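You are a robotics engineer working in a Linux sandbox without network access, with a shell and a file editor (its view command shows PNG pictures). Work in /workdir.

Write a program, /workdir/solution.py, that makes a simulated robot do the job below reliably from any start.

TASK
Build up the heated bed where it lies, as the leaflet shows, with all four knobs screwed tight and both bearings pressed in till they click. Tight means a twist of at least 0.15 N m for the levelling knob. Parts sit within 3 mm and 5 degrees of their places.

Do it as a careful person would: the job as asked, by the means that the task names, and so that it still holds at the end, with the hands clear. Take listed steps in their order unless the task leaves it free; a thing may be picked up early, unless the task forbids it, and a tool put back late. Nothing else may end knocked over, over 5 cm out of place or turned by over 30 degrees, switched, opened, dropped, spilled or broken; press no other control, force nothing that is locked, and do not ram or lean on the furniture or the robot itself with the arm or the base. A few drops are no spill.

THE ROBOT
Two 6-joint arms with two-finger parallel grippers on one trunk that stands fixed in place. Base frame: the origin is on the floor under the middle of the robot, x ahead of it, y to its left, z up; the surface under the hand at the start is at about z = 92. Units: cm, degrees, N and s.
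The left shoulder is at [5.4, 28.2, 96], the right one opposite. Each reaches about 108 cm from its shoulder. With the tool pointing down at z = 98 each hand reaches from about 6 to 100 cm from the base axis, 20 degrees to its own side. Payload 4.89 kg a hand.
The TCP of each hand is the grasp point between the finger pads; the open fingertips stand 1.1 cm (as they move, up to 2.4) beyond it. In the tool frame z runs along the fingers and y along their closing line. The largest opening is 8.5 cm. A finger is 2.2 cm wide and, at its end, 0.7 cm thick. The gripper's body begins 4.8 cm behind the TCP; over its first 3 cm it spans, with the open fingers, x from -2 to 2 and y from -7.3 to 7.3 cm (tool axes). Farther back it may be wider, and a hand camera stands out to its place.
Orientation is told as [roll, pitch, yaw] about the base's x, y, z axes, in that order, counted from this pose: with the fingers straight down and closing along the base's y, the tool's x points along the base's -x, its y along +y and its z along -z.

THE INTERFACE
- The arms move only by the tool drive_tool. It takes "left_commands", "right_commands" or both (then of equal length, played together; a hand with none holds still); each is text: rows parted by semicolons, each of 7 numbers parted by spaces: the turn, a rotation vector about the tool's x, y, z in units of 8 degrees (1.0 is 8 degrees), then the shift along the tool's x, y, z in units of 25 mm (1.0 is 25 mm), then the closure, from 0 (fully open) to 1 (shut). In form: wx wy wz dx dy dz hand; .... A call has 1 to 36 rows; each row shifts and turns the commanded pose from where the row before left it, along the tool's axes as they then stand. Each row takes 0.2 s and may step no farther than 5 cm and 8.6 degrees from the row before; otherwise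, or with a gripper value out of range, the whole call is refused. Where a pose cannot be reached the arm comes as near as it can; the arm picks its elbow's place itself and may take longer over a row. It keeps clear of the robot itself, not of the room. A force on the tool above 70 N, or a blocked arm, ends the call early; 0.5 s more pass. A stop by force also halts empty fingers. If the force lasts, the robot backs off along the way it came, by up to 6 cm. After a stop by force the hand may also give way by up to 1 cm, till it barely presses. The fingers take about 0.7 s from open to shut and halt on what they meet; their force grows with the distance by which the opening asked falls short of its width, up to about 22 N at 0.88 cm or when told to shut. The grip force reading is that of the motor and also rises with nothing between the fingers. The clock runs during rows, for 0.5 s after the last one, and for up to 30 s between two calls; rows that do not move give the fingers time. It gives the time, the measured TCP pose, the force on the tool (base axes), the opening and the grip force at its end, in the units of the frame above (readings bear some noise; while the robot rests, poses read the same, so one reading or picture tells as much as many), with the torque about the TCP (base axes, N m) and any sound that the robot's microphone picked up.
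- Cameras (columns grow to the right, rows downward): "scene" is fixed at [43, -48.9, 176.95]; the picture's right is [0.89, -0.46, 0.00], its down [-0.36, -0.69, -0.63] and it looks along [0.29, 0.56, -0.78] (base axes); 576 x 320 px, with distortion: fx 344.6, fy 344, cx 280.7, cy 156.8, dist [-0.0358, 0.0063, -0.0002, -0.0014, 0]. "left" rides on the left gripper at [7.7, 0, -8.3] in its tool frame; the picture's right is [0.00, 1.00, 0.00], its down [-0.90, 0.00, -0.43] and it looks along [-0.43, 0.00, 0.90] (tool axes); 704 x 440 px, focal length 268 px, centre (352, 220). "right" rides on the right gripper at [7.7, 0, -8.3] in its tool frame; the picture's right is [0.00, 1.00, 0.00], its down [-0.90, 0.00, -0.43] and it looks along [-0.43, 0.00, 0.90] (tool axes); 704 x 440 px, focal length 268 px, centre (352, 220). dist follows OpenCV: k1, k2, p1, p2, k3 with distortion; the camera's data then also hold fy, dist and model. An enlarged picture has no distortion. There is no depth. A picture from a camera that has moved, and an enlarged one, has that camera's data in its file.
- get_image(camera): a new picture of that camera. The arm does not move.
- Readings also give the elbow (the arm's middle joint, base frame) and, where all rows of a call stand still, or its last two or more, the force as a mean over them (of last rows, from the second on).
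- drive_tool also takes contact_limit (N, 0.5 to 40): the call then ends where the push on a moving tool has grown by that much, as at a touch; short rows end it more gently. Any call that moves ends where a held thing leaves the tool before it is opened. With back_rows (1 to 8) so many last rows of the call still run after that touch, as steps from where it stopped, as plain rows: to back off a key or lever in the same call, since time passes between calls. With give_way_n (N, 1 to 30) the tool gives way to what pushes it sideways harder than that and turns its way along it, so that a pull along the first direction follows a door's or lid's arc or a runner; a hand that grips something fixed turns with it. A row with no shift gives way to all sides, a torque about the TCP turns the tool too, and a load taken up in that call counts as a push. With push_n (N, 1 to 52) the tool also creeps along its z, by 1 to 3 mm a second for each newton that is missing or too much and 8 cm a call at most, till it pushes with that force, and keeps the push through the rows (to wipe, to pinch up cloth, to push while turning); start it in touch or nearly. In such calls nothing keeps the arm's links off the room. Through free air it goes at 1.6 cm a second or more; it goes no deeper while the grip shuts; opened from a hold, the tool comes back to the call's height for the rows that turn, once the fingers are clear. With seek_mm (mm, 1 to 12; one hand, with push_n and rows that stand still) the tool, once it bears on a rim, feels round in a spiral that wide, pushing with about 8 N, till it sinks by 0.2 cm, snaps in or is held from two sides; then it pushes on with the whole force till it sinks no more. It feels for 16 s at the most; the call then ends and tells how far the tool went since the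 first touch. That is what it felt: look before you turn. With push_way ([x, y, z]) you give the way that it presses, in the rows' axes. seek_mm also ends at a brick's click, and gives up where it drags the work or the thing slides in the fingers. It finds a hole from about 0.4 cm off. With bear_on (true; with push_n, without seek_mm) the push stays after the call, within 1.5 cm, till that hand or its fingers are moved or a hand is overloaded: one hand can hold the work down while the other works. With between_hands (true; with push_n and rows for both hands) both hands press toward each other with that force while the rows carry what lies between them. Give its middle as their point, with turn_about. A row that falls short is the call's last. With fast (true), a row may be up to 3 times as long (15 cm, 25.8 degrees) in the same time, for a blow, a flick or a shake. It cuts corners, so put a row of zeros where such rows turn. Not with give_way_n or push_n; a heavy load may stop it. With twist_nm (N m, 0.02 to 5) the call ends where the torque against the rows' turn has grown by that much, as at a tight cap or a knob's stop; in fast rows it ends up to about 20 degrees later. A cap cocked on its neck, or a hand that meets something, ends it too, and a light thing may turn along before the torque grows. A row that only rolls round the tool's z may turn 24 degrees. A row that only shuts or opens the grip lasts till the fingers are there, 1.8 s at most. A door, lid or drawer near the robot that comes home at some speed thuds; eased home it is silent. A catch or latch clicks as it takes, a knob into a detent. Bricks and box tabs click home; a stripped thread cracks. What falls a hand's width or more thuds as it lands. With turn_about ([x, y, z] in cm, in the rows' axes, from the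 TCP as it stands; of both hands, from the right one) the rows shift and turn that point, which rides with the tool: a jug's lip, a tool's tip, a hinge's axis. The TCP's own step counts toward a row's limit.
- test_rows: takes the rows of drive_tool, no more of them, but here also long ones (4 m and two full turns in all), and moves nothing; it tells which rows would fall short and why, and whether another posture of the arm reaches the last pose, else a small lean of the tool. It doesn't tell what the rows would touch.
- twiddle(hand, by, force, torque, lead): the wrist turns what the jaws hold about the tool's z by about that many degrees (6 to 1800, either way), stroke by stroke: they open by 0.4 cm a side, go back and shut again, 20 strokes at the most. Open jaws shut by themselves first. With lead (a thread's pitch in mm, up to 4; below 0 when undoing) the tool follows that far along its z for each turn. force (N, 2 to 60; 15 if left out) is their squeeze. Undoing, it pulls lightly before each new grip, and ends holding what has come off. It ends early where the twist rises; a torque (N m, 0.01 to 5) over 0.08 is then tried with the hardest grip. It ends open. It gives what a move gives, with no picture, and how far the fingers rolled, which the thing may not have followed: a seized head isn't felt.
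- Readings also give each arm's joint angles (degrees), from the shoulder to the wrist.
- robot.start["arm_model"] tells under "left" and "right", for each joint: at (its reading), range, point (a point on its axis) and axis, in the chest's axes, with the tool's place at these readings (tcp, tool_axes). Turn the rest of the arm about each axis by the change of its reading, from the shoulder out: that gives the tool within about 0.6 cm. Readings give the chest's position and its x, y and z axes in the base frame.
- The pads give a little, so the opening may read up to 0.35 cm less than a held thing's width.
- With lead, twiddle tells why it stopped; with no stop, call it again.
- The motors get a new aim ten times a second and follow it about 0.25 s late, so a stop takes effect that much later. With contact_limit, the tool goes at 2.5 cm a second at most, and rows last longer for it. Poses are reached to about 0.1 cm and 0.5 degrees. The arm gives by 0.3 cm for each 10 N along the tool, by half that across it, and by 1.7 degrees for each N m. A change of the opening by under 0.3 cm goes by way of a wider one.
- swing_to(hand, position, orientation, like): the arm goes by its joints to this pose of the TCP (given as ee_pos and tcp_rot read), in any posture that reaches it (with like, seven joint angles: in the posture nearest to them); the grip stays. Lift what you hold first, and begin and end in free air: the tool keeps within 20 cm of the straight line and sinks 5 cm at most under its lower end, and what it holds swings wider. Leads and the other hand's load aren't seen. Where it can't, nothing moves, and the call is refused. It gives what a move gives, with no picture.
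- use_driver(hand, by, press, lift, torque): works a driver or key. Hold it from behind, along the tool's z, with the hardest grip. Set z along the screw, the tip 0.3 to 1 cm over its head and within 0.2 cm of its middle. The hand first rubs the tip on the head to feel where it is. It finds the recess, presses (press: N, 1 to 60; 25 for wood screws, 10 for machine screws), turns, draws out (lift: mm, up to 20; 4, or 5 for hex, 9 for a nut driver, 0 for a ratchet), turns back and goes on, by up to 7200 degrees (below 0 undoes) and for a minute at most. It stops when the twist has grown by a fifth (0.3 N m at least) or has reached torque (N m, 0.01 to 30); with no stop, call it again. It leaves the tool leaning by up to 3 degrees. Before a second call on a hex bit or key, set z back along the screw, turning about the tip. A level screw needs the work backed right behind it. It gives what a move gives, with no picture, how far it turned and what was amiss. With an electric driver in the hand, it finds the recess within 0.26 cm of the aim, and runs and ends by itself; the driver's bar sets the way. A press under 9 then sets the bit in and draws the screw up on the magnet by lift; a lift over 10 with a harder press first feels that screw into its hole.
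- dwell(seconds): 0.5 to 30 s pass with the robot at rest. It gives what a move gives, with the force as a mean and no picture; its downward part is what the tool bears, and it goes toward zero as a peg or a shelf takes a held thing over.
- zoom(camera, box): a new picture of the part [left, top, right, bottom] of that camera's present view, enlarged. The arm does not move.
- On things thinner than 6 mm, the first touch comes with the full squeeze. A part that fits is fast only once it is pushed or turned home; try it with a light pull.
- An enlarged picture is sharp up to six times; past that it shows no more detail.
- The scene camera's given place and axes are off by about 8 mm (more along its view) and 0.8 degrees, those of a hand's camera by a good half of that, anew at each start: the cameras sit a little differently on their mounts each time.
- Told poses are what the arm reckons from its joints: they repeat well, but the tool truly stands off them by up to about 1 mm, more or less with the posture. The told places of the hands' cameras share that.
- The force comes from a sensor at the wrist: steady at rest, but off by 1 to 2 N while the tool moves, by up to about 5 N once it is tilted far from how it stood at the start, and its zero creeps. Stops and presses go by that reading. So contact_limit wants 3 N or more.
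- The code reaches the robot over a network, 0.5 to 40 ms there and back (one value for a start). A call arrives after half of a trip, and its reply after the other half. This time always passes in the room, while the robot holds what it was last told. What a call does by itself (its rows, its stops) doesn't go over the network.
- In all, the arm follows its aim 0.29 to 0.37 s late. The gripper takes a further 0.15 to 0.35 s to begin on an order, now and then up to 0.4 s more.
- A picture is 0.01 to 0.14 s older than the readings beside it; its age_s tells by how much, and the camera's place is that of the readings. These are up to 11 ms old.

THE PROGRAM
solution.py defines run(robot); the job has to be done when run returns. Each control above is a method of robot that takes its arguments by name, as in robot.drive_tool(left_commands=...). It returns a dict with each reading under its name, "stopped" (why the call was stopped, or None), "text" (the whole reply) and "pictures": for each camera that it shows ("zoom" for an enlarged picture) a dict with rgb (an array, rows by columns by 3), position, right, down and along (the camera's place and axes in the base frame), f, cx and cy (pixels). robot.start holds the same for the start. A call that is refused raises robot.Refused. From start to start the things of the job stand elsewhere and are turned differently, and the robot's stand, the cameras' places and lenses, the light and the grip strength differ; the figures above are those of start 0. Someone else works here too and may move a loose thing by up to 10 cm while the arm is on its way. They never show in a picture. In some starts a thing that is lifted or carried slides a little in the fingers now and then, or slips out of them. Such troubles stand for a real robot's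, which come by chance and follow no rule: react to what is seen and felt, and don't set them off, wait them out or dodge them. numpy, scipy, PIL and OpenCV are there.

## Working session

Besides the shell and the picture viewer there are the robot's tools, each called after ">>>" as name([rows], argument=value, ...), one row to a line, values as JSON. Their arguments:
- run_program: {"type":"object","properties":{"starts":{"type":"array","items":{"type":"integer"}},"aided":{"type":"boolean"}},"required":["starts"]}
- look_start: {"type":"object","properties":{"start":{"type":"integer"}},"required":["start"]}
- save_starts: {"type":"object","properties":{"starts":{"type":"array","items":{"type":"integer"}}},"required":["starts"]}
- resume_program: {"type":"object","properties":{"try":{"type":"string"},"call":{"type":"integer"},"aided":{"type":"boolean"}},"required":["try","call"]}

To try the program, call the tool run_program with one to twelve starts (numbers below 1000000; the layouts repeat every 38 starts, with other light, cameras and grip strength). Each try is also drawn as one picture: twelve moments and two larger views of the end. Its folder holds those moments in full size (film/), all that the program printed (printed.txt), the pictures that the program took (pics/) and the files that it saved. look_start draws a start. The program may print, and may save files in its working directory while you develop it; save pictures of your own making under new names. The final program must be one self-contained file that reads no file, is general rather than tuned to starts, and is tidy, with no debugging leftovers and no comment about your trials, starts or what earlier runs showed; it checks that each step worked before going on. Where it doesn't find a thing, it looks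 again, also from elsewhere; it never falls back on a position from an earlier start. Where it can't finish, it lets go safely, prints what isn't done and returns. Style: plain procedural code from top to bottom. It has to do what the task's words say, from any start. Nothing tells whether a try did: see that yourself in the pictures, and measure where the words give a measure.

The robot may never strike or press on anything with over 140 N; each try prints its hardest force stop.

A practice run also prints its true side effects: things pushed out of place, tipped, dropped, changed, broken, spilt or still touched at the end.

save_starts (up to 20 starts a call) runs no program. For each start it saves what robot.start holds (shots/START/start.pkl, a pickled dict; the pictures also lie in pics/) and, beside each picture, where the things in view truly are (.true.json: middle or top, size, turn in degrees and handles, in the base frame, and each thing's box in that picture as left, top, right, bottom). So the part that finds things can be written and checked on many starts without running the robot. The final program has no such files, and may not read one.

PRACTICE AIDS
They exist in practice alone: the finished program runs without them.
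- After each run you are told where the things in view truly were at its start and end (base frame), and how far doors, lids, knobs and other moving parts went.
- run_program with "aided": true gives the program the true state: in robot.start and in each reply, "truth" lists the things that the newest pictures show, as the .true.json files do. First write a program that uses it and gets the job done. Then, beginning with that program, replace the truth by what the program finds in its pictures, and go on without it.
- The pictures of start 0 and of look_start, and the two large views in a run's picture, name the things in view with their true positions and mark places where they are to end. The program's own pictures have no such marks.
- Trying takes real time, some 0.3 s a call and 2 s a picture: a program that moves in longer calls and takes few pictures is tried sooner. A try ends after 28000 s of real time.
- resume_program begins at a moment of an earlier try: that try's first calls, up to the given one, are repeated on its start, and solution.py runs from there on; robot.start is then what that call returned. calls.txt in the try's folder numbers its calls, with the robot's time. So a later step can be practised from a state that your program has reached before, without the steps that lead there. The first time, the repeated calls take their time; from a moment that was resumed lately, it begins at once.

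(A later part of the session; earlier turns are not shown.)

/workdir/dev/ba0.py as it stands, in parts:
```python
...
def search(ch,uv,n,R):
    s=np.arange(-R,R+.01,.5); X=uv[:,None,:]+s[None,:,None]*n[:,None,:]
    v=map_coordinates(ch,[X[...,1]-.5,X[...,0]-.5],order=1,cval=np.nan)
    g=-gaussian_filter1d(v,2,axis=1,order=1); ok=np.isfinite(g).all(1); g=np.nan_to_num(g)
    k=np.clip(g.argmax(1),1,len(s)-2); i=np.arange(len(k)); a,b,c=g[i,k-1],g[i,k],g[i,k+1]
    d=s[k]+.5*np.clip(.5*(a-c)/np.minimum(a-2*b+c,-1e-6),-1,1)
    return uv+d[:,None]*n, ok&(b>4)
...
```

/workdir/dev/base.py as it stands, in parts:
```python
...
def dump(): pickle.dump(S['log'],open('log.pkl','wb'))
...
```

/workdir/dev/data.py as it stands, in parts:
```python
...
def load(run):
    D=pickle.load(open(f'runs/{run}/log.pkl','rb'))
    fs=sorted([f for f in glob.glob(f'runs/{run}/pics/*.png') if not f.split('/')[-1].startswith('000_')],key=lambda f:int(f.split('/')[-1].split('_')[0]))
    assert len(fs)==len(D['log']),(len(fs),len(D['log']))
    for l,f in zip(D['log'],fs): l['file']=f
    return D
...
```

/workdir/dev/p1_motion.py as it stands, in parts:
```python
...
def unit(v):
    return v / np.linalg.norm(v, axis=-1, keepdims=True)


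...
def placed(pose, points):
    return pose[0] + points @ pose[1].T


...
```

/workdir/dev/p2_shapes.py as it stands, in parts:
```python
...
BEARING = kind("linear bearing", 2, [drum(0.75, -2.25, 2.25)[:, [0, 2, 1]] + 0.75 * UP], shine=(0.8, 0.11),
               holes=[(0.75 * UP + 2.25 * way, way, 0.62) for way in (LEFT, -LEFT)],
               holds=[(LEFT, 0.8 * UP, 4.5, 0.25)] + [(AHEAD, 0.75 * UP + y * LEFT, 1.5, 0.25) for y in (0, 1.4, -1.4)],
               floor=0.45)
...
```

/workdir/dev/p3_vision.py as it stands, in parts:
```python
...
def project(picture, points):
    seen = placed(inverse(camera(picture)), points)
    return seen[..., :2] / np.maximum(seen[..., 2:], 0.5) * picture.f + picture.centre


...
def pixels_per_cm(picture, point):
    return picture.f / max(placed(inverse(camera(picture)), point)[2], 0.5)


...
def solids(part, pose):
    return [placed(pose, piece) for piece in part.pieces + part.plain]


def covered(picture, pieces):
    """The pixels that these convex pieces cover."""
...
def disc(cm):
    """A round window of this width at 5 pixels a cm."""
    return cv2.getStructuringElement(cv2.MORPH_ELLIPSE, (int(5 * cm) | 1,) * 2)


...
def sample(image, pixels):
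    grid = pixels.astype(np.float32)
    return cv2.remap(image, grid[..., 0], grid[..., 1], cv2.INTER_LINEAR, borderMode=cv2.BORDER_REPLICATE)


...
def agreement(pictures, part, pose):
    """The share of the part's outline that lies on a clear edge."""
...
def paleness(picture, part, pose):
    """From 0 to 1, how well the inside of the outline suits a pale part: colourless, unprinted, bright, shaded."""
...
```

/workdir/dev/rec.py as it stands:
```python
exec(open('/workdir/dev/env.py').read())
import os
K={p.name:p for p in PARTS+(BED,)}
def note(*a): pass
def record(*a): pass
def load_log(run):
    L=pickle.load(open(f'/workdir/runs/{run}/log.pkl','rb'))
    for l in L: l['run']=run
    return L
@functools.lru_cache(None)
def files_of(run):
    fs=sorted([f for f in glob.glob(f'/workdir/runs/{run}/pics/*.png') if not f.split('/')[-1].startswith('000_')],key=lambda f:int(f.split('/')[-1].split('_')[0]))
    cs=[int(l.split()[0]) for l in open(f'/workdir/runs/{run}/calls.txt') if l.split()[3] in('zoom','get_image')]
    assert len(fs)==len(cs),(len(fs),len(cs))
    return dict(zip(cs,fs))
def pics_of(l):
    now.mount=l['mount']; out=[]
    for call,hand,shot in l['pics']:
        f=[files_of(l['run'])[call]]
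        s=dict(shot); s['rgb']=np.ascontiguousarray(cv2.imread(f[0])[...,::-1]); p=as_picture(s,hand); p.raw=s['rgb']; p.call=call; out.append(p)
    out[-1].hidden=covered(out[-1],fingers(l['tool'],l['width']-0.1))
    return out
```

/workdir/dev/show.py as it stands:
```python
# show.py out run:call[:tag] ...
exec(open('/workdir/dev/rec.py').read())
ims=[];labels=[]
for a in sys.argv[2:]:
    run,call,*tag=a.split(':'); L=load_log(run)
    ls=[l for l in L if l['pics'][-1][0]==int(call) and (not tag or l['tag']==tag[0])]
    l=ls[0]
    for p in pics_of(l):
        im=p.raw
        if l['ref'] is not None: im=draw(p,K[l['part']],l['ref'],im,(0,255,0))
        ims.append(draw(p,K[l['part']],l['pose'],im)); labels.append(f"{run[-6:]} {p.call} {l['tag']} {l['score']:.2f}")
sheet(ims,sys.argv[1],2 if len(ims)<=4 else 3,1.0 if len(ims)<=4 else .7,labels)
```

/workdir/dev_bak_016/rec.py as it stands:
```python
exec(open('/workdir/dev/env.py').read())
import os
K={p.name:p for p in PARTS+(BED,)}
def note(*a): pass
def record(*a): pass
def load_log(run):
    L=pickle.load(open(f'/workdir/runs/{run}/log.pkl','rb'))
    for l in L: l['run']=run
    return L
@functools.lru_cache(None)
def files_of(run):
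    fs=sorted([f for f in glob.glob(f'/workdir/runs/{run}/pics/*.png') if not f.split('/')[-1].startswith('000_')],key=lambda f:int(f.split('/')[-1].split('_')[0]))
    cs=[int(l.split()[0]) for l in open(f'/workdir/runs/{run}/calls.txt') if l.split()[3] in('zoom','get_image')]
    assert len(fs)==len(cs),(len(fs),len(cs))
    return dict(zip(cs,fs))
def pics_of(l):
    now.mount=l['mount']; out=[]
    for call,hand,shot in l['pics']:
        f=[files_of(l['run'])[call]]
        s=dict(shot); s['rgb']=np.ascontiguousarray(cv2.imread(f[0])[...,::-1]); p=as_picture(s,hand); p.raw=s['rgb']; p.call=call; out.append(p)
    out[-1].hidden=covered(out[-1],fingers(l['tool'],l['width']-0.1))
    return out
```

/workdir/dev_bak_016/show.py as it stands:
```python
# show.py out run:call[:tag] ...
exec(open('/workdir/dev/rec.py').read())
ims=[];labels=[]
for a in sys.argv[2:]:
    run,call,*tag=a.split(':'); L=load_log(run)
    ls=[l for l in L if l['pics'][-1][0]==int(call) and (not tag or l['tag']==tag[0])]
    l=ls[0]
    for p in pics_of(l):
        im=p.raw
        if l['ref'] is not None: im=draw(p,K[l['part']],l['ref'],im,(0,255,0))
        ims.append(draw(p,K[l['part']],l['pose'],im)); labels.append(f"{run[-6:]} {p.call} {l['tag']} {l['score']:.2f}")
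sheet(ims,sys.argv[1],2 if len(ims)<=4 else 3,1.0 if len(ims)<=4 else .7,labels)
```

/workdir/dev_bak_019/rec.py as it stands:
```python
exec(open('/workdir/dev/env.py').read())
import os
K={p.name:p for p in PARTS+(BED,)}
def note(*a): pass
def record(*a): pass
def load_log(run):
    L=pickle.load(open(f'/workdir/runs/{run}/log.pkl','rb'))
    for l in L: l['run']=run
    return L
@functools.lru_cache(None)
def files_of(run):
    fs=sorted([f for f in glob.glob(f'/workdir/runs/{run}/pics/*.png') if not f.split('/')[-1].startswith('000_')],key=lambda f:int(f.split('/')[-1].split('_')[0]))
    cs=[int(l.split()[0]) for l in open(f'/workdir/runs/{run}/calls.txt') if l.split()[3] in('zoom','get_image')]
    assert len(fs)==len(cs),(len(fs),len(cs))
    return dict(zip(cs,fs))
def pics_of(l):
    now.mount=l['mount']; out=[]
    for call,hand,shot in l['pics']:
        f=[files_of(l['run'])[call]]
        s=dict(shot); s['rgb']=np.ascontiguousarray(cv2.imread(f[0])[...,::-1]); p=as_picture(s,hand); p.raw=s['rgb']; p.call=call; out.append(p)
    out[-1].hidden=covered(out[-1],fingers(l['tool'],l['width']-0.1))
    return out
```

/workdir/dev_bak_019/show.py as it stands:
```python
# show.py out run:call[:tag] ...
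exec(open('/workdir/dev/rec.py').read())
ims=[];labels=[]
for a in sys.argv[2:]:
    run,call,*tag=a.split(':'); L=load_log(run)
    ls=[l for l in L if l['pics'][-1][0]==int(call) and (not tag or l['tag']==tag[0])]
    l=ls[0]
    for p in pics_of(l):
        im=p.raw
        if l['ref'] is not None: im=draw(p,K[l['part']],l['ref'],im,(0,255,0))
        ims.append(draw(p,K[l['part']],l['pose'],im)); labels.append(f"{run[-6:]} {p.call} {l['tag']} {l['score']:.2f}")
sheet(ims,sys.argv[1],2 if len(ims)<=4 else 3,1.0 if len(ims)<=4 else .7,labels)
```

```bash
cd /workdir; for r in 65 163; do echo == $r; grep -n "INJECTED drop linear" runs/020_start$r/log.txt | tail -1 | cut -d: -f1 | { read n; tail -n +$n runs/020_start$r/log.txt | grep -v " bed heated" | awk '!/identify/ || $6>0.5' | cut -c1-170 | head -50; }; done
```

```text
== 65
   668 c394 INJECTED drop linear bearing bed xy [ 0.12 -2.79  4.5 ]
   668 c394 trouble the linear bearing is not in the fingers
   678 c399    examine linear b 0.21 true [ 0.43 -0.03 -2.42] 62 at [72.73 -5.43 92.58] lean 4.62
   682 c406    identify linear b 0.65 true [14.34 -2.55  0.77] 62 at [86.64 -7.95 95.77] lean 6.24
   692 c425    identify linear b 0.57 true [16.52 13.61 -1.01] 62 at [88.82  8.21 93.99] lean 5.93
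   692 c426    identify linear b 0.68 true [ 10.49 -20.14  -0.47] 11 at [89.69 10.86 93.23] lean 15.49
   709 c432    identify linear b 0.74 true [ 0.48  0.51 -0.86] 62 at [72.78 -4.89 94.14] lean 21.47
   709 c435    identify linear b 0.74 true [ 0.54  0.57 -0.9 ] 62 at [72.84 -4.83 94.1 ] lean 19.72
   709 c440    identify linear b 0.54 true [-0.9   0.91  0.59] 62 at [71.4  -4.49 95.59] lean 7.43
   721 c446    identify linear b 0.87 true [0.09 0.19 0.08] 62 at [72.39 -5.21 95.08] lean 14.13
   721 c447    identify linear b 0.83 true [-0.1   0.63  0.16] 62 at [72.2  -4.77 95.16] lean 11.62
   731 c451    examine linear b 0.60 true [ 0.35  0.71 -0.88] 62 at [72.65 -4.69 94.12] lean 1.90
   735 c453    examine linear b 0.51 true [0.03 0.16 0.09] 62 at [72.33 -5.24 95.09] lean 9.54
   735 c453 survey lin[79 31]1.00 lin[87 -8]0.65 lin[90 11]0.68
   748 c458    examine linear b 0.82 true [-0.03  0.1  -0.11] 11 at [79.17 31.1  93.59] lean 3.18
   748 c458 plan linear bearing direct left 0.04 tilt 0 0
   752 c460    over linear b 0.87 true [-0.03  0.03 -0.05] 11 d [ 0.01 -0.05  0.  ] [0.   0.   0.44]
   759 c465    took linear bearing left w 4.48 off [0.   0.01 0.01]
   765 c468    held linear b 0.80 true [ 0.02 -0.01  0.04] 11 SHIFT [0.03 0.01 0.04] d [ 0.01 -0.    0.01] [ 0.03  0.05 -0.12]
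   765 c469    bed carriage 0.86 true [0.04 0.02 0.05] 0 d [ 0.03 -0.17  0.  ] [-0.    0.    0.41]
   768 c473    HEARD snap
   772 c473    pressed 0.01 snap [0.2, -1.1, 7.2]
   775 c476    seated linear b 0.85 true [ 0.01  0.04 -0.  ] 12 d [-0.01  0.02  0.04] [-0.08  0.   -0.08]
   775 c476 DONE linear bearing
   806 c509    identify linear b 0.77 true [ 0.49  0.38 -0.81] 62 at [72.79 -4.92 94.19] lean 21.36
   806 c510    identify linear b 0.57 true [ 0.06  0.38 -0.38] 62 at [72.36 -4.92 94.62] lean 18.29
   806 c511    identify linear b 0.73 true [ 0.43  0.38 -0.73] 62 at [72.73 -4.92 94.27] lean 21.54
   806 c520    identify linear b 0.71 true [ 0.84  0.39 -1.25] 62 at [73.14 -4.91 93.75] lean 21.78
   806 c521    identify linear b 0.79 true [ 0.53  0.39 -0.87] 62 at [72.83 -4.91 94.13] lean 21.51
   820 c524    identify linear b 0.78 true [ 0.37 -0.33 -0.09] 62 at [72.67 -5.63 94.91] lean 5.46
   820 c525    identify linear b 0.83 true [-0.46  0.29  0.57] 62 at [71.84 -5.01 95.57] lean 5.06
   820 c531    identify linear b 0.84 true [-0.37  0.32  0.48] 62 at [71.93 -4.98 95.48] lean 6.10
   820 c532    identify linear b 0.83 true [-0.23  0.46  0.31] 62 at [72.07 -4.84 95.31] lean 5.54
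   820 c535    identify linear b 0.81 true [-0.43  0.28  0.55] 62 at [71.87 -5.02 95.55] lean 3.96
   820 c536    identify linear b 0.82 true [-0.25  0.46  0.32] 62 at [72.05 -4.84 95.32] lean 5.06
   820 c536 survey lin[72 -5]0.70
   833 c540    examine linear b 0.65 true [0.01 0.15 0.  ] 62 at [72.31 -5.15 95.  ] lean 3.07
   837 c542    examine linear b 0.43 true [-0.37  0.33  0.46] 62 at [71.93 -4.97 95.46] lean 2.53
   840 c546    identify linear b 0.81 true [ 0.59  0.42 -0.94] 62 at [72.89 -4.88 94.06] lean 21.52
   840 c547    identify linear b 0.76 true [ 0.47  0.42 -0.8 ] 62 at [72.77 -4.88 94.2 ] lean 21.44
   840 c548    identify linear b 0.74 true [ 0.68  0.43 -1.07] 62 at [72.98 -4.87 93.93] lean 20.96
   840 c552    identify linear b 0.78 true [ 0.48  0.42 -0.82] 62 at [72.78 -4.88 94.18] lean 21.36
   848 c560    identify linear b 0.84 true [-0.31  0.45  0.39] 62 at [71.99 -4.85 95.39] lean 3.10
   848 c561    identify linear b 0.80 true [-0.42  0.25  0.55] 62 at [71.88 -5.05 95.55] lean 4.12
   848 c565    identify linear b 0.83 true [-0.26  0.46  0.33] 62 at [72.04 -4.84 95.33] lean 4.87
   848 c566    identify linear b 0.73 true [ 0.37  0.49 -0.3 ] 62 at [72.67 -4.81 94.7 ] lean 0.49
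   848 c570    identify linear b 0.70 true [11.4  -5.65 -2.03] 12 at [88.7  -5.65 94.07] lean 16.05
   848 c571    identify linear b 0.59 true [10.68 -3.99 -1.41] 12 at [87.98 -3.99 94.69] lean 16.03
   848 c572    identify linear b 0.58 true [11.35 -4.91 -2.01] 12 at [88.65 -4.91 94.09] lean 5.97
   848 c573    identify linear b 0.82 true [-0.55  0.2   0.69] 62 at [71.75 -5.1  95.69] lean 3.13
== 163
   664 c398 INJECTED drop linear bearing bed xy [-5.77 -6.19  5.03]
   664 c398 trouble the linear bearing is not in the fingers
   666 c399    stop: stopped in row 4 (left hand): the held thing left the tool; the commanded pose is now the measured one
   678 c405    examine linear b 0.21 true [-2.63  4.64  1.41] 90 at [61.67 -4.66 96.51] lean 5.46
   683 c408    identify linear b 0.63 true [ 0.9  -0.09 -0.93] 90 at [65.2  -9.39 94.17] lean 22.50
   683 c409    identify linear b 0.63 true [ 0.4  -0.05 -0.19] 90 at [64.7  -9.35 94.91] lean 24.02
   697 c422    identify linear b 0.56 true [ 1.43  1.34 -1.63] 90 at [65.73 -7.96 93.47] lean 4.19
   697 c432    identify linear b 0.57 true [0.07 0.1  0.25] 90 at [64.37 -9.2  95.35] lean 7.83
   697 c433    identify linear b 0.57 true [ 0.64  0.61 -0.51] 90 at [64.94 -8.69 94.59] lean 7.11
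   712 c437    identify linear b 0.62 true [ 1.22 -0.98 -1.32] 90 at [ 65.52 -10.28  93.78] lean 10.85
   712 c440    identify linear b 0.63 true [ 1.15 -0.94 -1.24] 90 at [ 65.45 -10.24  93.86] lean 10.90
   712 c441    identify linear b 0.56 true [-0.26  0.17  0.25] 90 at [64.04 -9.13 95.35] lean 1.98
   723 c452    identify linear b 0.53 true [ 1.64 -2.99 -1.38] 90 at [ 65.94 -12.29  93.72] lean 1.80
   723 c460 survey lin[66 -8]0.56 lin[ 65 -10]0.63 lin[64 -9]0.56 lin[ 66 -12]0.53
   740 c465    examine linear b 0.25 true [ 0.33  0.99 -1.22] 90 at [64.63 -8.31 93.88] lean 1.25
   749 c469    examine linear b 0.22 true [-0.12 -0.32  0.4 ] 90 at [64.18 -9.62 95.5 ] lean 4.19
   758 c473    examine linear b 0.29 true [ 1.    1.31 -1.31] 90 at [65.3  -7.99 93.79] lean 8.19
   767 c477    examine linear b 0.32 true [-0.5  -1.42  2.42] 90 at [ 63.8  -10.72  97.52] lean 11.73
   772 c480    identify linear b 0.69 true [-3.01  3.37  1.62] 90 at [61.29 -5.93 96.72] lean 27.44
   772 c481    identify linear b 0.69 true [-2.86  3.64  0.9 ] 90 at [61.44 -5.66 96.  ] lean 10.45
   772 c483    identify linear b 0.54 true [ 0.98  1.   -1.27] 90 at [65.28 -8.3  93.83] lean 19.88
   772 c485    identify linear b 0.52 true [-10.84   3.97  -0.43] 11 at [61.56  3.97 95.67] lean 3.15
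   772 c486    identify linear b 0.71 true [-3.    3.31  1.57] 90 at [61.3  -5.99 96.67] lean 18.61
   772 c487    identify linear b 0.70 true [-3.05  3.33  1.77] 90 at [61.25 -5.97 96.87] lean 31.87
   772 c490    identify linear b 0.59 true [-9.69  1.47  2.25] 90 at [54.61 -7.83 97.35] lean 5.67
   787 c498    identify linear b 0.58 true [ 0.12  0.8  -0.23] 90 at [64.42 -8.5  94.87] lean 3.26
   787 c499    identify linear b 0.62 true [ 0.16  0.93 -0.44] 90 at [64.46 -8.37 94.66] lean 0.67
   787 c500    identify linear b 0.63 true [ 0.12  0.8  -0.32] 90 at [64.42 -8.5  94.78] lean 0.62
   798 c510    identify linear b 0.58 true [ 1.62  0.78 -1.22] 90 at [65.92 -8.52 93.88] lean 4.54
   798 c511    identify linear b 0.63 true [ 1.02  0.5  -0.57] 90 at [65.32 -8.8  94.53] lean 8.24
   798 c518    identify linear b 0.63 true [ 0.73  0.36 -0.29] 90 at [65.03 -8.94 94.81] lean 6.47
   812 c525    identify linear b 0.67 true [ 1.76 -0.75 -1.3 ] 90 at [ 66.06 -10.05  93.8 ] lean 3.70
   812 c526    identify linear b 0.63 true [ 1.17 -0.51 -0.74] 90 at [65.47 -9.81 94.36] lean 1.92
   812 c527    identify linear b 0.61 true [ 0.77 -0.34 -0.37] 90 at [65.07 -9.64 94.73] lean 1.03
   812 c531    identify linear b 0.58 true [ 2.56 -1.02 -2.21] 90 at [ 66.86 -10.32  92.89] lean 0.87
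   812 c532    identify linear b 0.64 true [ 1.42 -0.61 -0.98] 90 at [65.72 -9.91 94.12] lean 2.71
   827 c541    identify linear b 0.59 true [-0.09  0.15  0.19] 90 at [64.21 -9.15 95.29] lean 7.45
   827 c542    identify linear b 0.59 true [-0.12  0.22  0.29] 90 at [64.18 -9.08 95.39] lean 6.06
   827 c547    identify linear b 0.71 true [-10.79   5.57  -0.64] 11 at [61.61  5.57 95.46] lean 13.66
   838 c551    examine linear b 0.18 true [-10.93   5.44  -0.41] 11 at [61.47  5.44 95.69] lean 18.37
   838 c551 survey lin[62  4]0.52 lin[61 -6]0.70 lin[55 -8]0.59 lin[ 66 -10]0.64 lin[64 -9]0.59
   848 c556    examine linear b 0.21 true [-3.56  3.44  1.12] 90 at [60.74 -5.86 96.22] lean 46.89
   857 c560    examine linear b 0.34 true [ 1.52 -0.26 -0.9 ] 90 at [65.82 -9.56 94.2 ] lean 1.86
   865 c564    examine linear b 0.24 true [-1.69  0.37  2.31] 90 at [62.61 -8.93 97.41] lean 11.08
   872 c568    examine linear b 0.24 true [-8.01  3.52  0.81] 90 at [56.29 -5.78 95.91] lean 6.23
   880 c572    examine linear b 0.26 true [-10.76   4.38  -0.45] 11 at [61.64  4.38 95.65] lean 4.46
   880 c572 trouble no loose linear bearing was found
   886 c576    identify linear b 0.64 true [ 0.83 -0.09 -0.74] 90 at [65.13 -9.39 94.36] lean 22.91
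   894 c591    identify linear b 0.56 true [ 1.5   1.42 -1.78] 90 at [65.8  -7.88 93.32] lean 3.09
   904 c603    identify linear b 0.63 true [ 1.23 -0.98 -1.34] 90 at [ 65.53 -10.28  93.76] lean 10.03
```

```bash
cd /workdir; grep -v " bed heated\|identify" runs/020_start65/log.txt | awk '$1>850' | cut -c1-170 | head -60; echo; grep -n "INJECTED drop levell" runs/020_start58/log.txt | tail -1 | cut -d: -f1 | { read n; tail -n +$n runs/020_start58/log.txt | grep -v " bed heated\|identify\|^       \[" | cut -c1-150 | head -24; }
```

```text
   870 c603 survey lin[89 -5]0.58 lin[72 -5]0.70 lin[73 -5]0.57 lin[87 -8]0.60
   882 c607    examine linear b 0.41 true [-1.35  1.24  0.75] 62 at [70.95 -4.06 95.75] lean 1.92
   886 c609    examine linear b 0.39 true [-0.46  0.74  0.74] 62 at [71.84 -4.56 95.74] lean 4.96
   899 c614    examine linear b 0.30 true [ 9.73 -8.31  0.22] 12 at [87.03 -8.31 96.32] lean 8.03
   907 c618    examine linear b 0.41 true [12.26 -8.79 -3.22] 12 at [89.56 -8.79 92.88] lean 0.19
   911 c620    examine linear b 0.32 true [10.63 -4.94 -1.42] 12 at [87.93 -4.94 94.68] lean 0.75
   918 c624    examine linear b 0.65 true [ 0.73  0.08 -1.02] 62 at [73.03 -5.22 93.98] lean 28.46
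   922 c626    examine linear b 0.50 true [-0.02  0.27 -0.39] 62 at [72.28 -5.03 94.61] lean 19.82
   941 c642    examine linear b 0.22 true [-6.2  11.03 -1.83] 62 at [66.1   5.73 93.17] lean 19.97
   941 c642 survey lin[72 -5]0.70 lin[67 -5]0.67
   949 c646    examine linear b 0.62 true [ 0.01 -0.02 -0.04] 62 at [72.31 -5.32 94.96] lean 31.65
   953 c648    examine linear b 0.55 true [ 0.03 -0.02 -0.04] 62 at [72.33 -5.32 94.96] lean 31.79
   965 c653    examine linear b 0.25 true [-5.96  0.31  1.12] 62 at [66.34 -4.99 96.12] lean 10.16
   965 c653 trouble no loose linear bearing was found
   999 c712 survey lin[73 -4]0.70 lin[89 -5]0.70
  1012 c716    examine linear b 0.40 true [-1.38  1.23  0.89] 62 at [70.92 -4.07 95.89] lean 6.12
  1016 c718    examine linear b 0.38 true [-0.25  0.63 -0.05] 62 at [72.05 -4.67 94.95] lean 6.57
  1025 c722    examine linear b 0.41 true [11.61 -8.25 -1.68] 12 at [88.91 -8.25 94.42] lean 0.37
  1029 c724    examine linear b 0.30 true [11.52 -5.78 -2.04] 12 at [88.82 -5.78 94.06] lean 15.53
  1064 c786 survey lin[90 10]0.68 lin[72 -5]0.70
  1076 c790    examine linear b 0.58 true [ 0.01  0.21 -0.02] 62 at [72.31 -5.09 94.98] lean 6.10
  1080 c792    examine linear b 0.46 true [-0.02  0.78 -0.15] 62 at [72.28 -4.52 94.85] lean 2.81
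  1093 c797    examine linear b 0.45 true [13.24  9.67 -2.65] 12 at [90.54  9.67 93.45] lean 8.10
  1097 c799    examine linear b 0.46 true [13.2   9.74 -2.44] 12 at [90.5   9.74 93.66] lean 7.59
  1113 c814    examine linear b 0.31 true [-11.54   1.37   0.82] 62 at [60.76 -3.93 95.82] lean 7.63
  1113 c814 survey lin[72 -6]0.57 lin[66  6]0.68
  1121 c818    examine linear b 0.23 true [-6.58 10.65  0.61] 62 at [65.72  5.35 95.61] lean 15.53
  1133 c823    examine linear b 0.60 true [ 0.33  0.48 -0.7 ] 62 at [72.63 -4.82 94.3 ] lean 14.93
  1137 c825    examine linear b 0.75 true [0.01 0.13 0.03] 62 at [72.31 -5.17 95.03] lean 32.36
  1137 c825 plan linear bearing aside right 9.81 tilt -30 2
  1143 c827    over linear b 0.87 true [0.07 0.08 0.03] 62 d [ 0.06 -0.05 -0.  ] [ 0.    0.   -0.15]
  1149 c832    took linear bearing right w 0.00 off [-0.02 -0.01 -0.35]
  1149 c832 trouble the linear bearing is not in the fingers
  1150 c833    stop: stopped in row 3 (right hand): the held thing left the tool; the commanded pose is now the measured one
  1158 c838    examine linear b 0.73 true [0.   0.15 0.05] 66 at [72.3  -5.15 95.05] lean 32.49
  1158 c838 plan linear bearing aside left 14.54 tilt 0 32
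  1168 c841    over linear b 0.69 true [0.   0.07 0.06] 66 d [-0.   -0.08  0.  ] [-0.   -0.   -0.27]
  1175 c846    took linear bearing left w 1.48 off [ 0.03 -0.02  0.  ]
  1183 c850    set down [ 0.07 -0.12 -0.02] [-2.3, -1.9, 1.0]
  1194 c856    examine linear b 0.47 true [ 0.01  0.07 -0.05] 80 at [53.71 -0.33 92.75] lean 0.55
  1198 c858    examine linear b 0.56 true [ 0.03  0.06 -0.07] 80 at [53.73 -0.34 92.73] lean 0.21
  1230 c911 survey lin[54  0]0.68
  1241 c915    examine linear b 0.41 true [ 0.6   0.07 -0.5 ] 80 at [54.3  -0.33 92.3 ] lean 10.79
  1246 c917    examine linear b 0.43 true [ 0.04  0.18 -0.01] 80 at [53.74 -0.22 92.79] lean 0.87
  1316 c1031 survey lin[73 -9]0.52 lin[66 -5]0.70 lin[67  2]0.63 lin[67 -7]0.70 lin[67 -1]0.55 lin[66  5]0.59 lin[60 -4]0.70 lin[73 31]0.51 lin[54  0]0.70
  1332 c1036    examine linear b 0.23 true [-11.46  -5.12  -0.67] 11 at [65.84 -5.12 95.43] lean 14.20
  1340 c1040    examine linear b 0.25 true [-10.67  -5.44  -2.08] 11 at [66.63 -5.44 94.02] lean 0.10
  1349 c1044    examine linear b 0.24 true [ 7.72 -1.8   3.7 ] 80 at [61.42 -2.2  96.5 ] lean 1.92
  1357 c1048    examine linear b 0.37 true [0.45 1.16 0.1 ] 80 at [54.15  0.76 92.9 ] lean 8.91
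  1361 c1050    examine linear b 0.42 true [ 0.04  0.18 -0.04] 80 at [53.74 -0.22 92.76] lean 0.64
  1369 c1054    examine linear b 0.40 true [-9.86  1.31 -5.05] 11 at [67.44  1.31 91.05] lean 0.16
  1372 c1056    examine linear b 0.26 true [-10.2    1.44  -4.55] 11 at [67.1   1.44 91.55] lean 0.23
  1380 c1060    examine linear b 0.27 true [-10.73   4.55  -0.2 ] 11 at [66.57  4.55 95.9 ] lean 2.09
  1388 c1064    examine linear b 0.29 true [-9.8  -1.12 -5.09] 11 at [67.5  -1.12 91.01] lean 0.30
  1396 c1068    examine linear b 0.41 true [-3.89 -8.58 -3.08] 11 at [73.41 -8.58 93.02] lean 1.10
  1400 c1070    examine linear b 0.40 true [-3.93 -8.57 -3.09] 11 at [73.37 -8.57 93.01] lean 0.57
  1412 c1075    examine linear b 0.38 true [-4.77 31.18 -3.35] 11 at [72.53 31.18 92.75] lean 1.24
  1416 c1077    examine linear b 0.32 true [-4.72 31.12 -3.48] 11 at [72.58 31.12 92.62] lean 1.40
  1416 c1077 trouble no loose linear bearing was found
  1453 c1124    examine linear b 0.31 true [0.03 0.16 0.03] 80 at [53.73 -0.24 92.83] lean 0.93

   447 c274 INJECTED drop levelling knob bed xy [ 4.   -1.4   4.55]
   447 c274 trouble the levelling knob is not in the fingers
   456 c279    examine levellin 0.81 true [-0.13  0.17  0.15] 90 at [79.47  3.47 94.95] lean 91.32
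   456 c279 drag {'cost': np.float64(2.160527900421337), 'hand': 'left', 'pose': (array([80.44,  3.07, 99.14]), array([[-0.84,  0.5 ,  0.22],
   475 c286    bears [-0.02 -0.01 -0.17] [-0.1, 0.2, 2.5]
   478 c287    dragged [ 4.92 -0.   -0.22] [-0.9, -0.2, -0.1]
   487 c292    examine levellin 0.70 true [0.09 0.03 0.23] 180 at [81.79  3.43 94.13] lean 159.02
   491 c294    examine levellin 0.71 true [0.1  0.02 0.25] 180 at [81.8   3.42 94.15] lean 159.39
   491 c294 drag {'cost': np.float64(2.772669822016225), 'hand': 'left', 'pose': (array([81.78,  3.86, 97.38]), array([[-1.,  0.,  0.],
   502 c298    bears [-0.01 -0.02 -0.42] [-0.1, 0.4, -0.2]
   506 c299    dragged [ 3.64  3.37 -0.46] [-1.1, -0.7, 0.1]
   515 c304    examine levellin 0.71 true [0.1  0.02 0.18] 180 at [81.8   3.42 94.08] lean 159.67
   519 c306    examine levellin 0.71 true [0.08 0.02 0.28] 180 at [81.78  3.42 94.18] lean 160.03
   519 c306 drag {'cost': np.float64(2.698299948830988), 'hand': 'left', 'pose': (array([81.8 ,  3.86, 97.4 ]), array([[-1.,  0.,  0.],
   532 c312    bears [-0.04 -0.03 -0.41] [-0.1, -0.2, 0.3]
   536 c313    dragged [ 3.55  3.32 -0.43] [-0.6, -0.5, 0.3]
   545 c318    examine levellin 0.50 true [ 0.27  0.01 -0.86] 180 at [81.97  3.41 93.04] lean 108.84
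   549 c320    examine levellin 0.70 true [0.1  0.   0.25] 180 at [81.8   3.4  94.15] lean 160.08
   549 c320 drag {'cost': np.float64(2.726265774804154), 'hand': 'left', 'pose': (array([81.81,  3.84, 97.37]), array([[-1.,  0.,  0.],
   562 c326    bears [ 0.05  0.03 -0.36] [-0.1, -0.3, 0.1]
   566 c327    dragged [ 3.62  3.41 -0.39] [-0.1, -0.4, 0.0]
   575 c332    examine levellin 0.71 true [0.11 0.01 0.14] 180 at [81.81  3.41 94.04] lean 159.89
   579 c334    examine levellin 0.71 true [0.07 0.01 0.28] 180 at [81.77  3.41 94.18] lean 160.07
   579 c334 drag {'cost': np.float64(2.716936078517861), 'hand': 'left', 'pose': (array([81.78,  3.85, 97.4 ]), array([[-1.,  0.,  0.],
```

```bash
cd /workdir; python dev/show.py tmp_a.png 020_start65:858 020_start65:648 020_start58:294 020_start65:540
```

```text
(no output)
```

View /workdir/tmp_a.png

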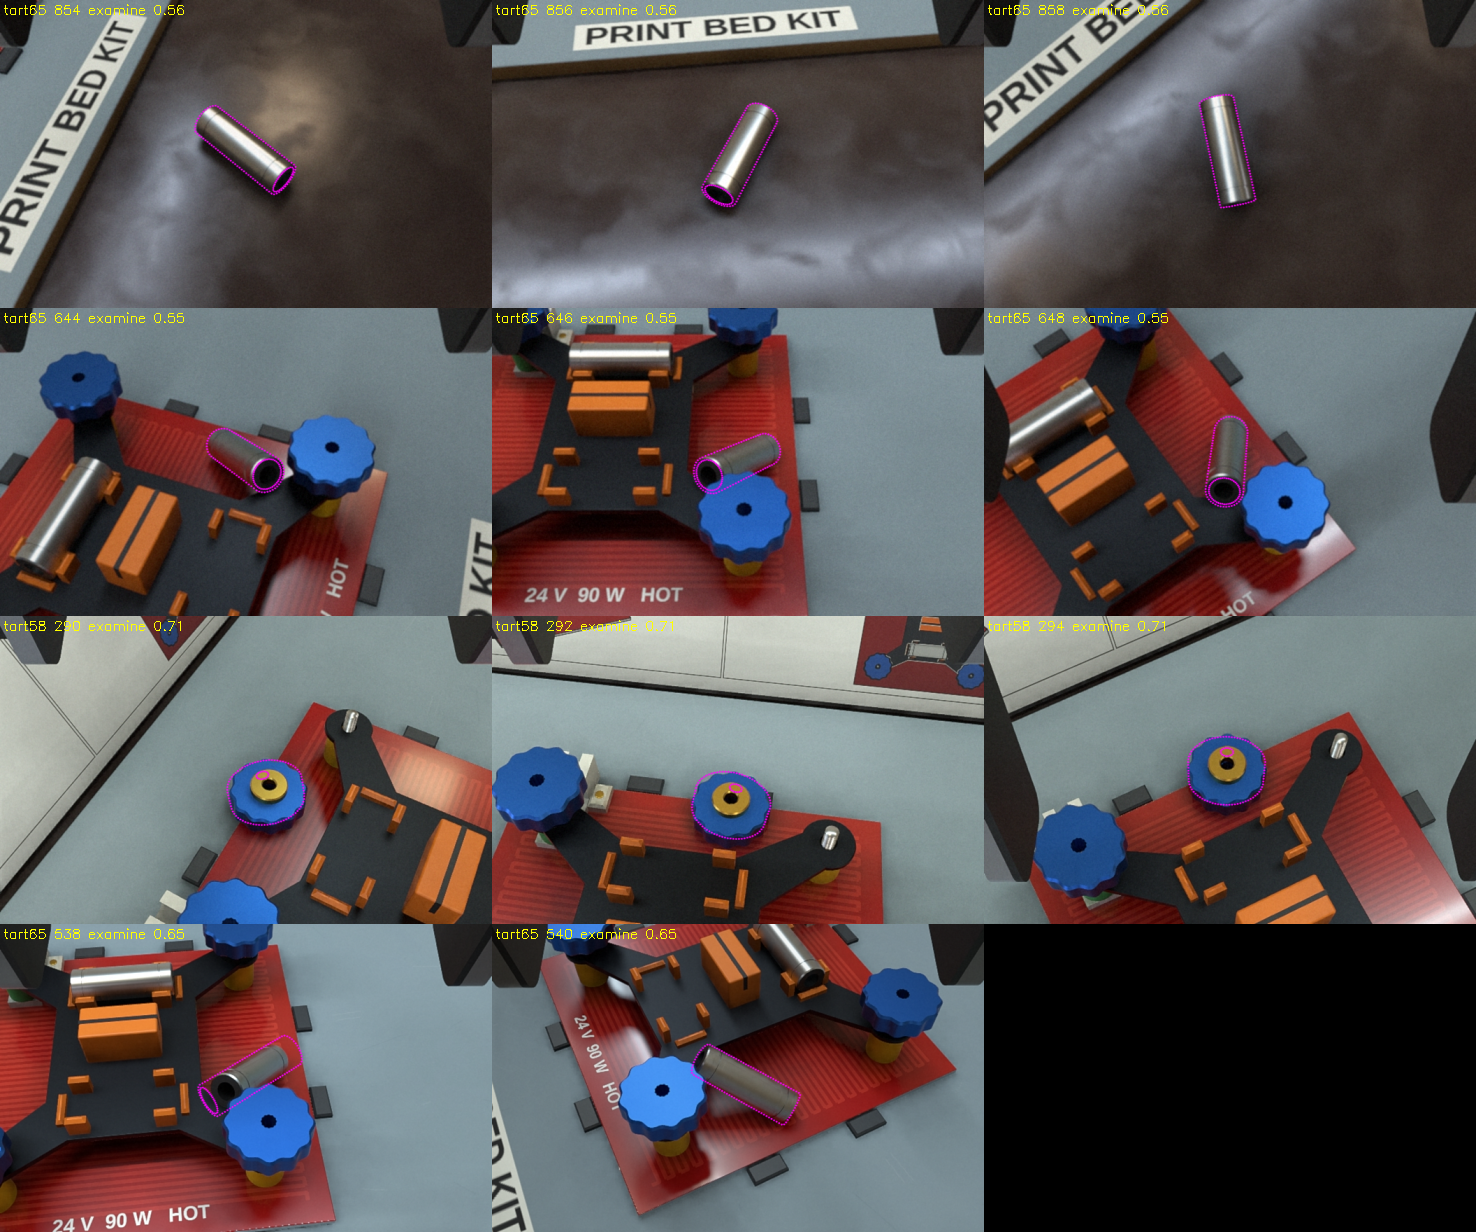

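```bash
cd /workdir; cat > /tmp/t8.py <<'E'
exec(open('/workdir/dev/rec.py').read())
import re
def parts_of(picture,part,pose):
    step = 0.25 * pixels_per_cm(picture, placed(pose, part.middle))
    inside = cv2.erode(covered(picture, solids(part, pose)), disc(step / 5)) > picture.hidden
    if inside.sum() < 20: return np.zeros(5)
    grey = np.sqrt(picture.rgb.mean(axis=2)); top = np.percentile(grey[inside], 80)
    ends = project(picture, placed(pose, np.outer((0, 1), np.eye(3)[np.argmax(np.ptp(part.points, axis=0))])))
    at = np.argwhere(inside)[None, ::12, ::-1]
    before, here, after = (sample(grey, at + k * step * unit(ends[1] - ends[0])) for k in (-1, 0, 1))
    printed = np.mean(np.minimum(before, after) - here > 0.2 * top)
    coloured, dark = np.mean(picture.hsv[..., 1][inside] > 0.3), np.mean(grey[inside] < 0.6 * top)
    return np.array([coloured,printed,dark,top / np.percentile(grey, 70), np.std(grey[inside]) / top])
if __name__=='__main__':
  for run,cs in (('020_start65',(858,917,1050,648,825,838)),('020_start49',(446,))):
    L=load_log(run)
    for c in cs:
        l=[l for l in L if l['tag']=='examine' and l['pics'][-1][0]==c][0]
        for p in pics_of(l): print(run,c,p.call,'agr %.2f pale %.2f'%(agreement([p],BEARING,l['pose']),paleness(p,BEARING,l['pose'])),parts_of(p,BEARING,l['pose']).round(2))
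E
python /tmp/t8.py; cat dev/mk_pale.py dev/t_pale.py | head -70
```

```text
020_start65 858 854 agr 0.86 pale 0.59 [0.01 0.01 0.35 1.56 0.24]
020_start65 858 856 agr 0.68 pale 0.59 [0.06 0.   0.35 1.33 0.26]
020_start65 858 858 agr 0.77 pale 1.00 [0.   0.   0.18 1.44 0.19]
020_start65 917 913 agr 0.83 pale 0.46 [0.01 0.   0.39 1.44 0.25]
020_start65 917 915 agr 0.79 pale 0.13 [0.   0.   0.47 1.4  0.23]
020_start65 917 917 agr 0.82 pale 1.00 [0.   0.   0.16 1.26 0.19]
020_start65 1050 1046 agr 0.84 pale 0.43 [0.01 0.01 0.39 1.42 0.25]
020_start65 1050 1048 agr 0.75 pale 0.19 [0.   0.   0.45 1.4  0.22]
020_start65 1050 1050 agr 0.72 pale 1.00 [0.   0.   0.18 1.28 0.2 ]
020_start65 648 644 agr 0.73 pale 0.79 [0.32 0.   0.29 0.84 0.28]
020_start65 648 646 agr 0.58 pale 1.00 [0.22 0.01 0.19 0.85 0.25]
020_start65 648 648 agr 0.50 pale 0.84 [0.15 0.   0.29 0.86 0.28]
020_start65 825 821 agr 0.50 pale 1.00 [0.18 0.   0.24 0.84 0.27]
020_start65 825 823 agr 0.82 pale 1.00 [0.08 0.02 0.02 0.89 0.11]
020_start65 825 825 agr 0.80 pale 1.00 [0.06 0.01 0.12 0.9  0.2 ]
020_start65 838 836 agr 0.52 pale 1.00 [0.18 0.   0.25 0.85 0.27]
020_start65 838 838 agr 0.80 pale 1.00 [0.09 0.02 0.02 0.91 0.11]
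020_start49 446 442 agr 0.90 pale 0.95 [0.2  0.01 0.26 1.55 0.22]
020_start49 446 444 agr 0.70 pale 0.76 [0.27 0.   0.31 1.31 0.26]
020_start49 446 446 agr 0.73 pale 1.00 [0.08 0.   0.14 1.4  0.18]
# test set: whole pictures with the true places of loose pale parts at that time
exec(open('/workdir/dev/whole.py').read())
import re
cases=[]
for d in sorted(glob.glob('/workdir/runs/01[456]_start*')):
    run=d.split('/')[-1]; lines=open(d+'/log.txt').read().splitlines()
    ev=[]
    for l in lines:
        c=int(l.split()[1][1:]) if re.match(r'\s*\d+ c\d+',l) else None
        if c is None: continue
        m=re.search(r'(identify|examine) (cable br|linear b) ([\d.]+) true \[(.*?)\] \d+ at \[(.*?)\]',l)
        if m: ev.append((c,'seen',m[2],np.array(m[5].split(),float)-np.array(m[4].split(),float)))
        m=re.search(r'took (cable br|linear b)',l)
        if m: ev.append((c,'took',m[1],None))
        if 'TROUBLE' in l and 'fingers' in l and ('bracket' in l or 'bearing' in l): ev.append((c,'lost',None,None))
    states=sorted(int(f.split('state')[1][:-4]) for f in glob.glob(d+'/state*.pkl'))
    for e in ev:
        if e[1]!='lost': continue
        end=min([x[0] for x in ev if x[1]=='took' and x[0]>e[0]]+[e[0]+140])
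        T=[]
        for x in ev:
            if x[1]=='seen' and e[0]<x[0]<end and all(np.linalg.norm(x[3]-t[1])>.5 for t in T): T.append((x[2],x[3]))
        cs=[c for c in lookouts_of(run) if e[0]<c<end][:6]
        st=max([s for s in states if s<e[0]] or [states[0]])
        print(run,e[0],st,cs,[(t[0],t[1].round(1).tolist()) for t in T])
        cases.append((run,e[0],st,cs,T))
pickle.dump(cases,open('/workdir/dev/pale_cases.pkl','wb'))
exec(open('/workdir/dev/rec.py').read())
import re
def feats(p,part,pose):
    scale=pixels_per_cm(p,placed(pose,part.middle))
    inside=cv2.erode(covered(p,[placed(pose,x) for x in part.pieces]),disc(0.05*scale))>p.hidden
    if inside.sum()<20: return [0]*5
    g=np.sqrt(p.rgb.mean(axis=2)); gi=g[inside]; top=np.percentile(gi,80)
    at=np.argwhere(inside)[::7,::-1][:30000]
    way=unit(np.diff(project(p,placed(pose,np.outer((0,1),np.eye(3)[np.argmax(np.ptp(part.points,axis=0))]))),axis=0)[0])*0.25*scale
    a,b,c=(sample(g,(at+k*way)[None])[0] for k in(-1,0,1))
    ink=np.mean(np.minimum(a,c)-b>0.2*top)
    return [np.mean(p.hsv[...,1][inside]>0.3),ink,top/np.percentile(g,70),np.mean(gi<0.6*top),np.std(gi)/top]
rows=[]
for d in sorted(glob.glob('/workdir/runs/01[134]_*')):
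    run=d.split('/')[-1]; txt=open(d+'/log.txt').read().splitlines()
    for l in load_log(run):
        if l['tag'] not in('identify','examine') or l['part'] not in('cable bracket','linear bearing') or l['score']<0.5: continue
        c=l['pics'][-1][0]; t=[x for x in txt if f' c{c} ' in x and l['tag'] in x][0]
        m=re.search(r'true \[([^\]]*)\]',t)
        err=np.linalg.norm(np.array(m.group(1).split(),float)[:2]) if m else 99
        for p in pics_of(l): rows.append((run,c,l['tag'],l['part'][:5],err<1.2,l['score'],*feats(p,K[l['part']],l['pose']),placed(l['pose'],K[l['part']].middle)[2]))
pickle.dump(rows,open('/tmp/pale.pkl','wb'))
for name in('cable','linea'):
    for ok in(True,False):
        A=np.array([r[5:] for r in rows if r[3]==name and r[4]==ok]); print(name,ok,len(A)); print(np.percentile(A,[0,2,10,50,90,98,100],axis=0).T)
```

```bash
cd /workdir; cat > /tmp/t9.py <<'E'
exec(open('/tmp/t8.py').read().split("if __name__")[0])
rows=[]
for d in sorted(glob.glob('/workdir/runs/01[67]_*')+glob.glob('/workdir/runs/020_*'))[int(sys.argv[1])::2]:
    run=d.split('/')[-1]; txt=open(d+'/log.txt').read(); n=0
    for l in load_log(run):
        if l['tag']!='examine' or l['part']!=BEARING.name: continue
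        c=l['pics'][-1][0]; m=re.search(rf' c{c} +examine linear b \S+ true \[(.*?)\]',txt)
        err=np.linalg.norm(np.array(m[1].split(),float)) if m else 99
        if err>1.5: n+=1
        if .3<err<1.5 or (err>1.5 and n>25): continue
        P=pics_of(l)
        rows.append((run,c,err<.3,l['score'],agreement(P,BEARING,l['pose']),np.array([parts_of(p,BEARING,l['pose']) for p in P]),placed(l['pose'],BEARING.middle)[2]))
pickle.dump(rows,open(f'/tmp/pale{sys.argv[1]}.pkl','wb'))
E
(timeout 570 python /tmp/t9.py 0 & timeout 570 python /tmp/t9.py 1; wait); python - <<'E'
import pickle,numpy as np
np.set_printoptions(precision=2,suppress=True,linewidth=160)
R=pickle.load(open('/tmp/pale0.pkl','rb'))+pickle.load(open('/tmp/pale1.pkl','rb'))
for name,sel in (('true table',lambda r:r[2] and r[6]<93),('true board',lambda r:r[2] and 93<r[6]<93.8),('true bed',lambda r:r[2] and r[6]>93.8),('false',lambda r:not r[2])):
    S=[r for r in R if sel(r)]; F=np.vstack([r[5] for r in S]); print(name,len(S))
    print('  score',np.percentile([r[3] for r in S],[0,2,10,50,90,98,100]),' agr',np.percentile([r[4] for r in S],[0,2,10,50,90,98,100]))
    for k,n in enumerate('coloured printed dark bright contrast'.split()): print('  ',n,np.percentile(F[:,k],[0,2,10,50,90,98,100]))
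print([ (r[0],r[1],round(r[4],2),round(r[3],2)) for r in R if not r[2] and r[4]>.55])
E
```

```text
true table 52
  score [0.31 0.32 0.43 0.58 0.88 0.91 0.93]  agr [0.58 0.66 0.74 0.77 0.88 0.89 0.93]
   coloured [0.   0.   0.   0.01 0.08 0.27 0.47]
   printed [0.   0.   0.   0.   0.01 0.02 0.02]
   dark [0.08 0.09 0.13 0.27 0.36 0.45 0.47]
   bright [1.09 1.16 1.31 1.4  1.56 1.62 1.68]
   contrast [0.15 0.16 0.19 0.23 0.26 0.27 0.27]
true board 114
  score [0.72 0.76 0.79 0.84 0.88 0.9  0.93]  agr [0.72 0.76 0.79 0.83 0.87 0.91 0.93]
   coloured [0.   0.   0.   0.   0.01 0.12 0.16]
   printed [0.   0.   0.   0.   0.01 0.02 0.02]
   dark [0.   0.   0.01 0.05 0.08 0.12 0.21]
   bright [0.93 0.99 1.04 1.14 1.28 1.33 1.36]
   contrast [0.09 0.12 0.13 0.17 0.21 0.23 0.24]
true bed 80
  score [0.51 0.57 0.63 0.78 0.89 0.92 0.92]  agr [0.51 0.54 0.7  0.84 0.88 0.89 0.9 ]
   coloured [0.   0.01 0.06 0.17 0.32 0.36 0.44]
   printed [0.   0.   0.   0.   0.02 0.03 0.03]
   dark [0.   0.   0.01 0.11 0.29 0.39 0.39]
   bright [0.83 0.84 0.92 1.1  1.24 1.3  1.33]
   contrast [0.11 0.11 0.14 0.21 0.26 0.27 0.28]
false 89
  score [0.12 0.14 0.2  0.28 0.4  0.45 0.46]  agr [0.2  0.21 0.24 0.36 0.51 0.57 0.6 ]
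   coloured [0.   0.   0.   0.19 0.73 1.   1.  ]
   printed [0.   0.   0.   0.   0.02 0.04 0.04]
   dark [0.   0.   0.   0.04 0.22 0.37 0.71]
   bright [0.65 0.68 0.81 0.99 1.08 1.23 1.29]
   contrast [0.05 0.07 0.1  0.14 0.24 0.27 0.29]
[('020_start163', 640, 0.57, 0.29), ('020_start65', 618, 0.6, 0.41), ('020_start65', 1060, 0.57, 0.27)]
```

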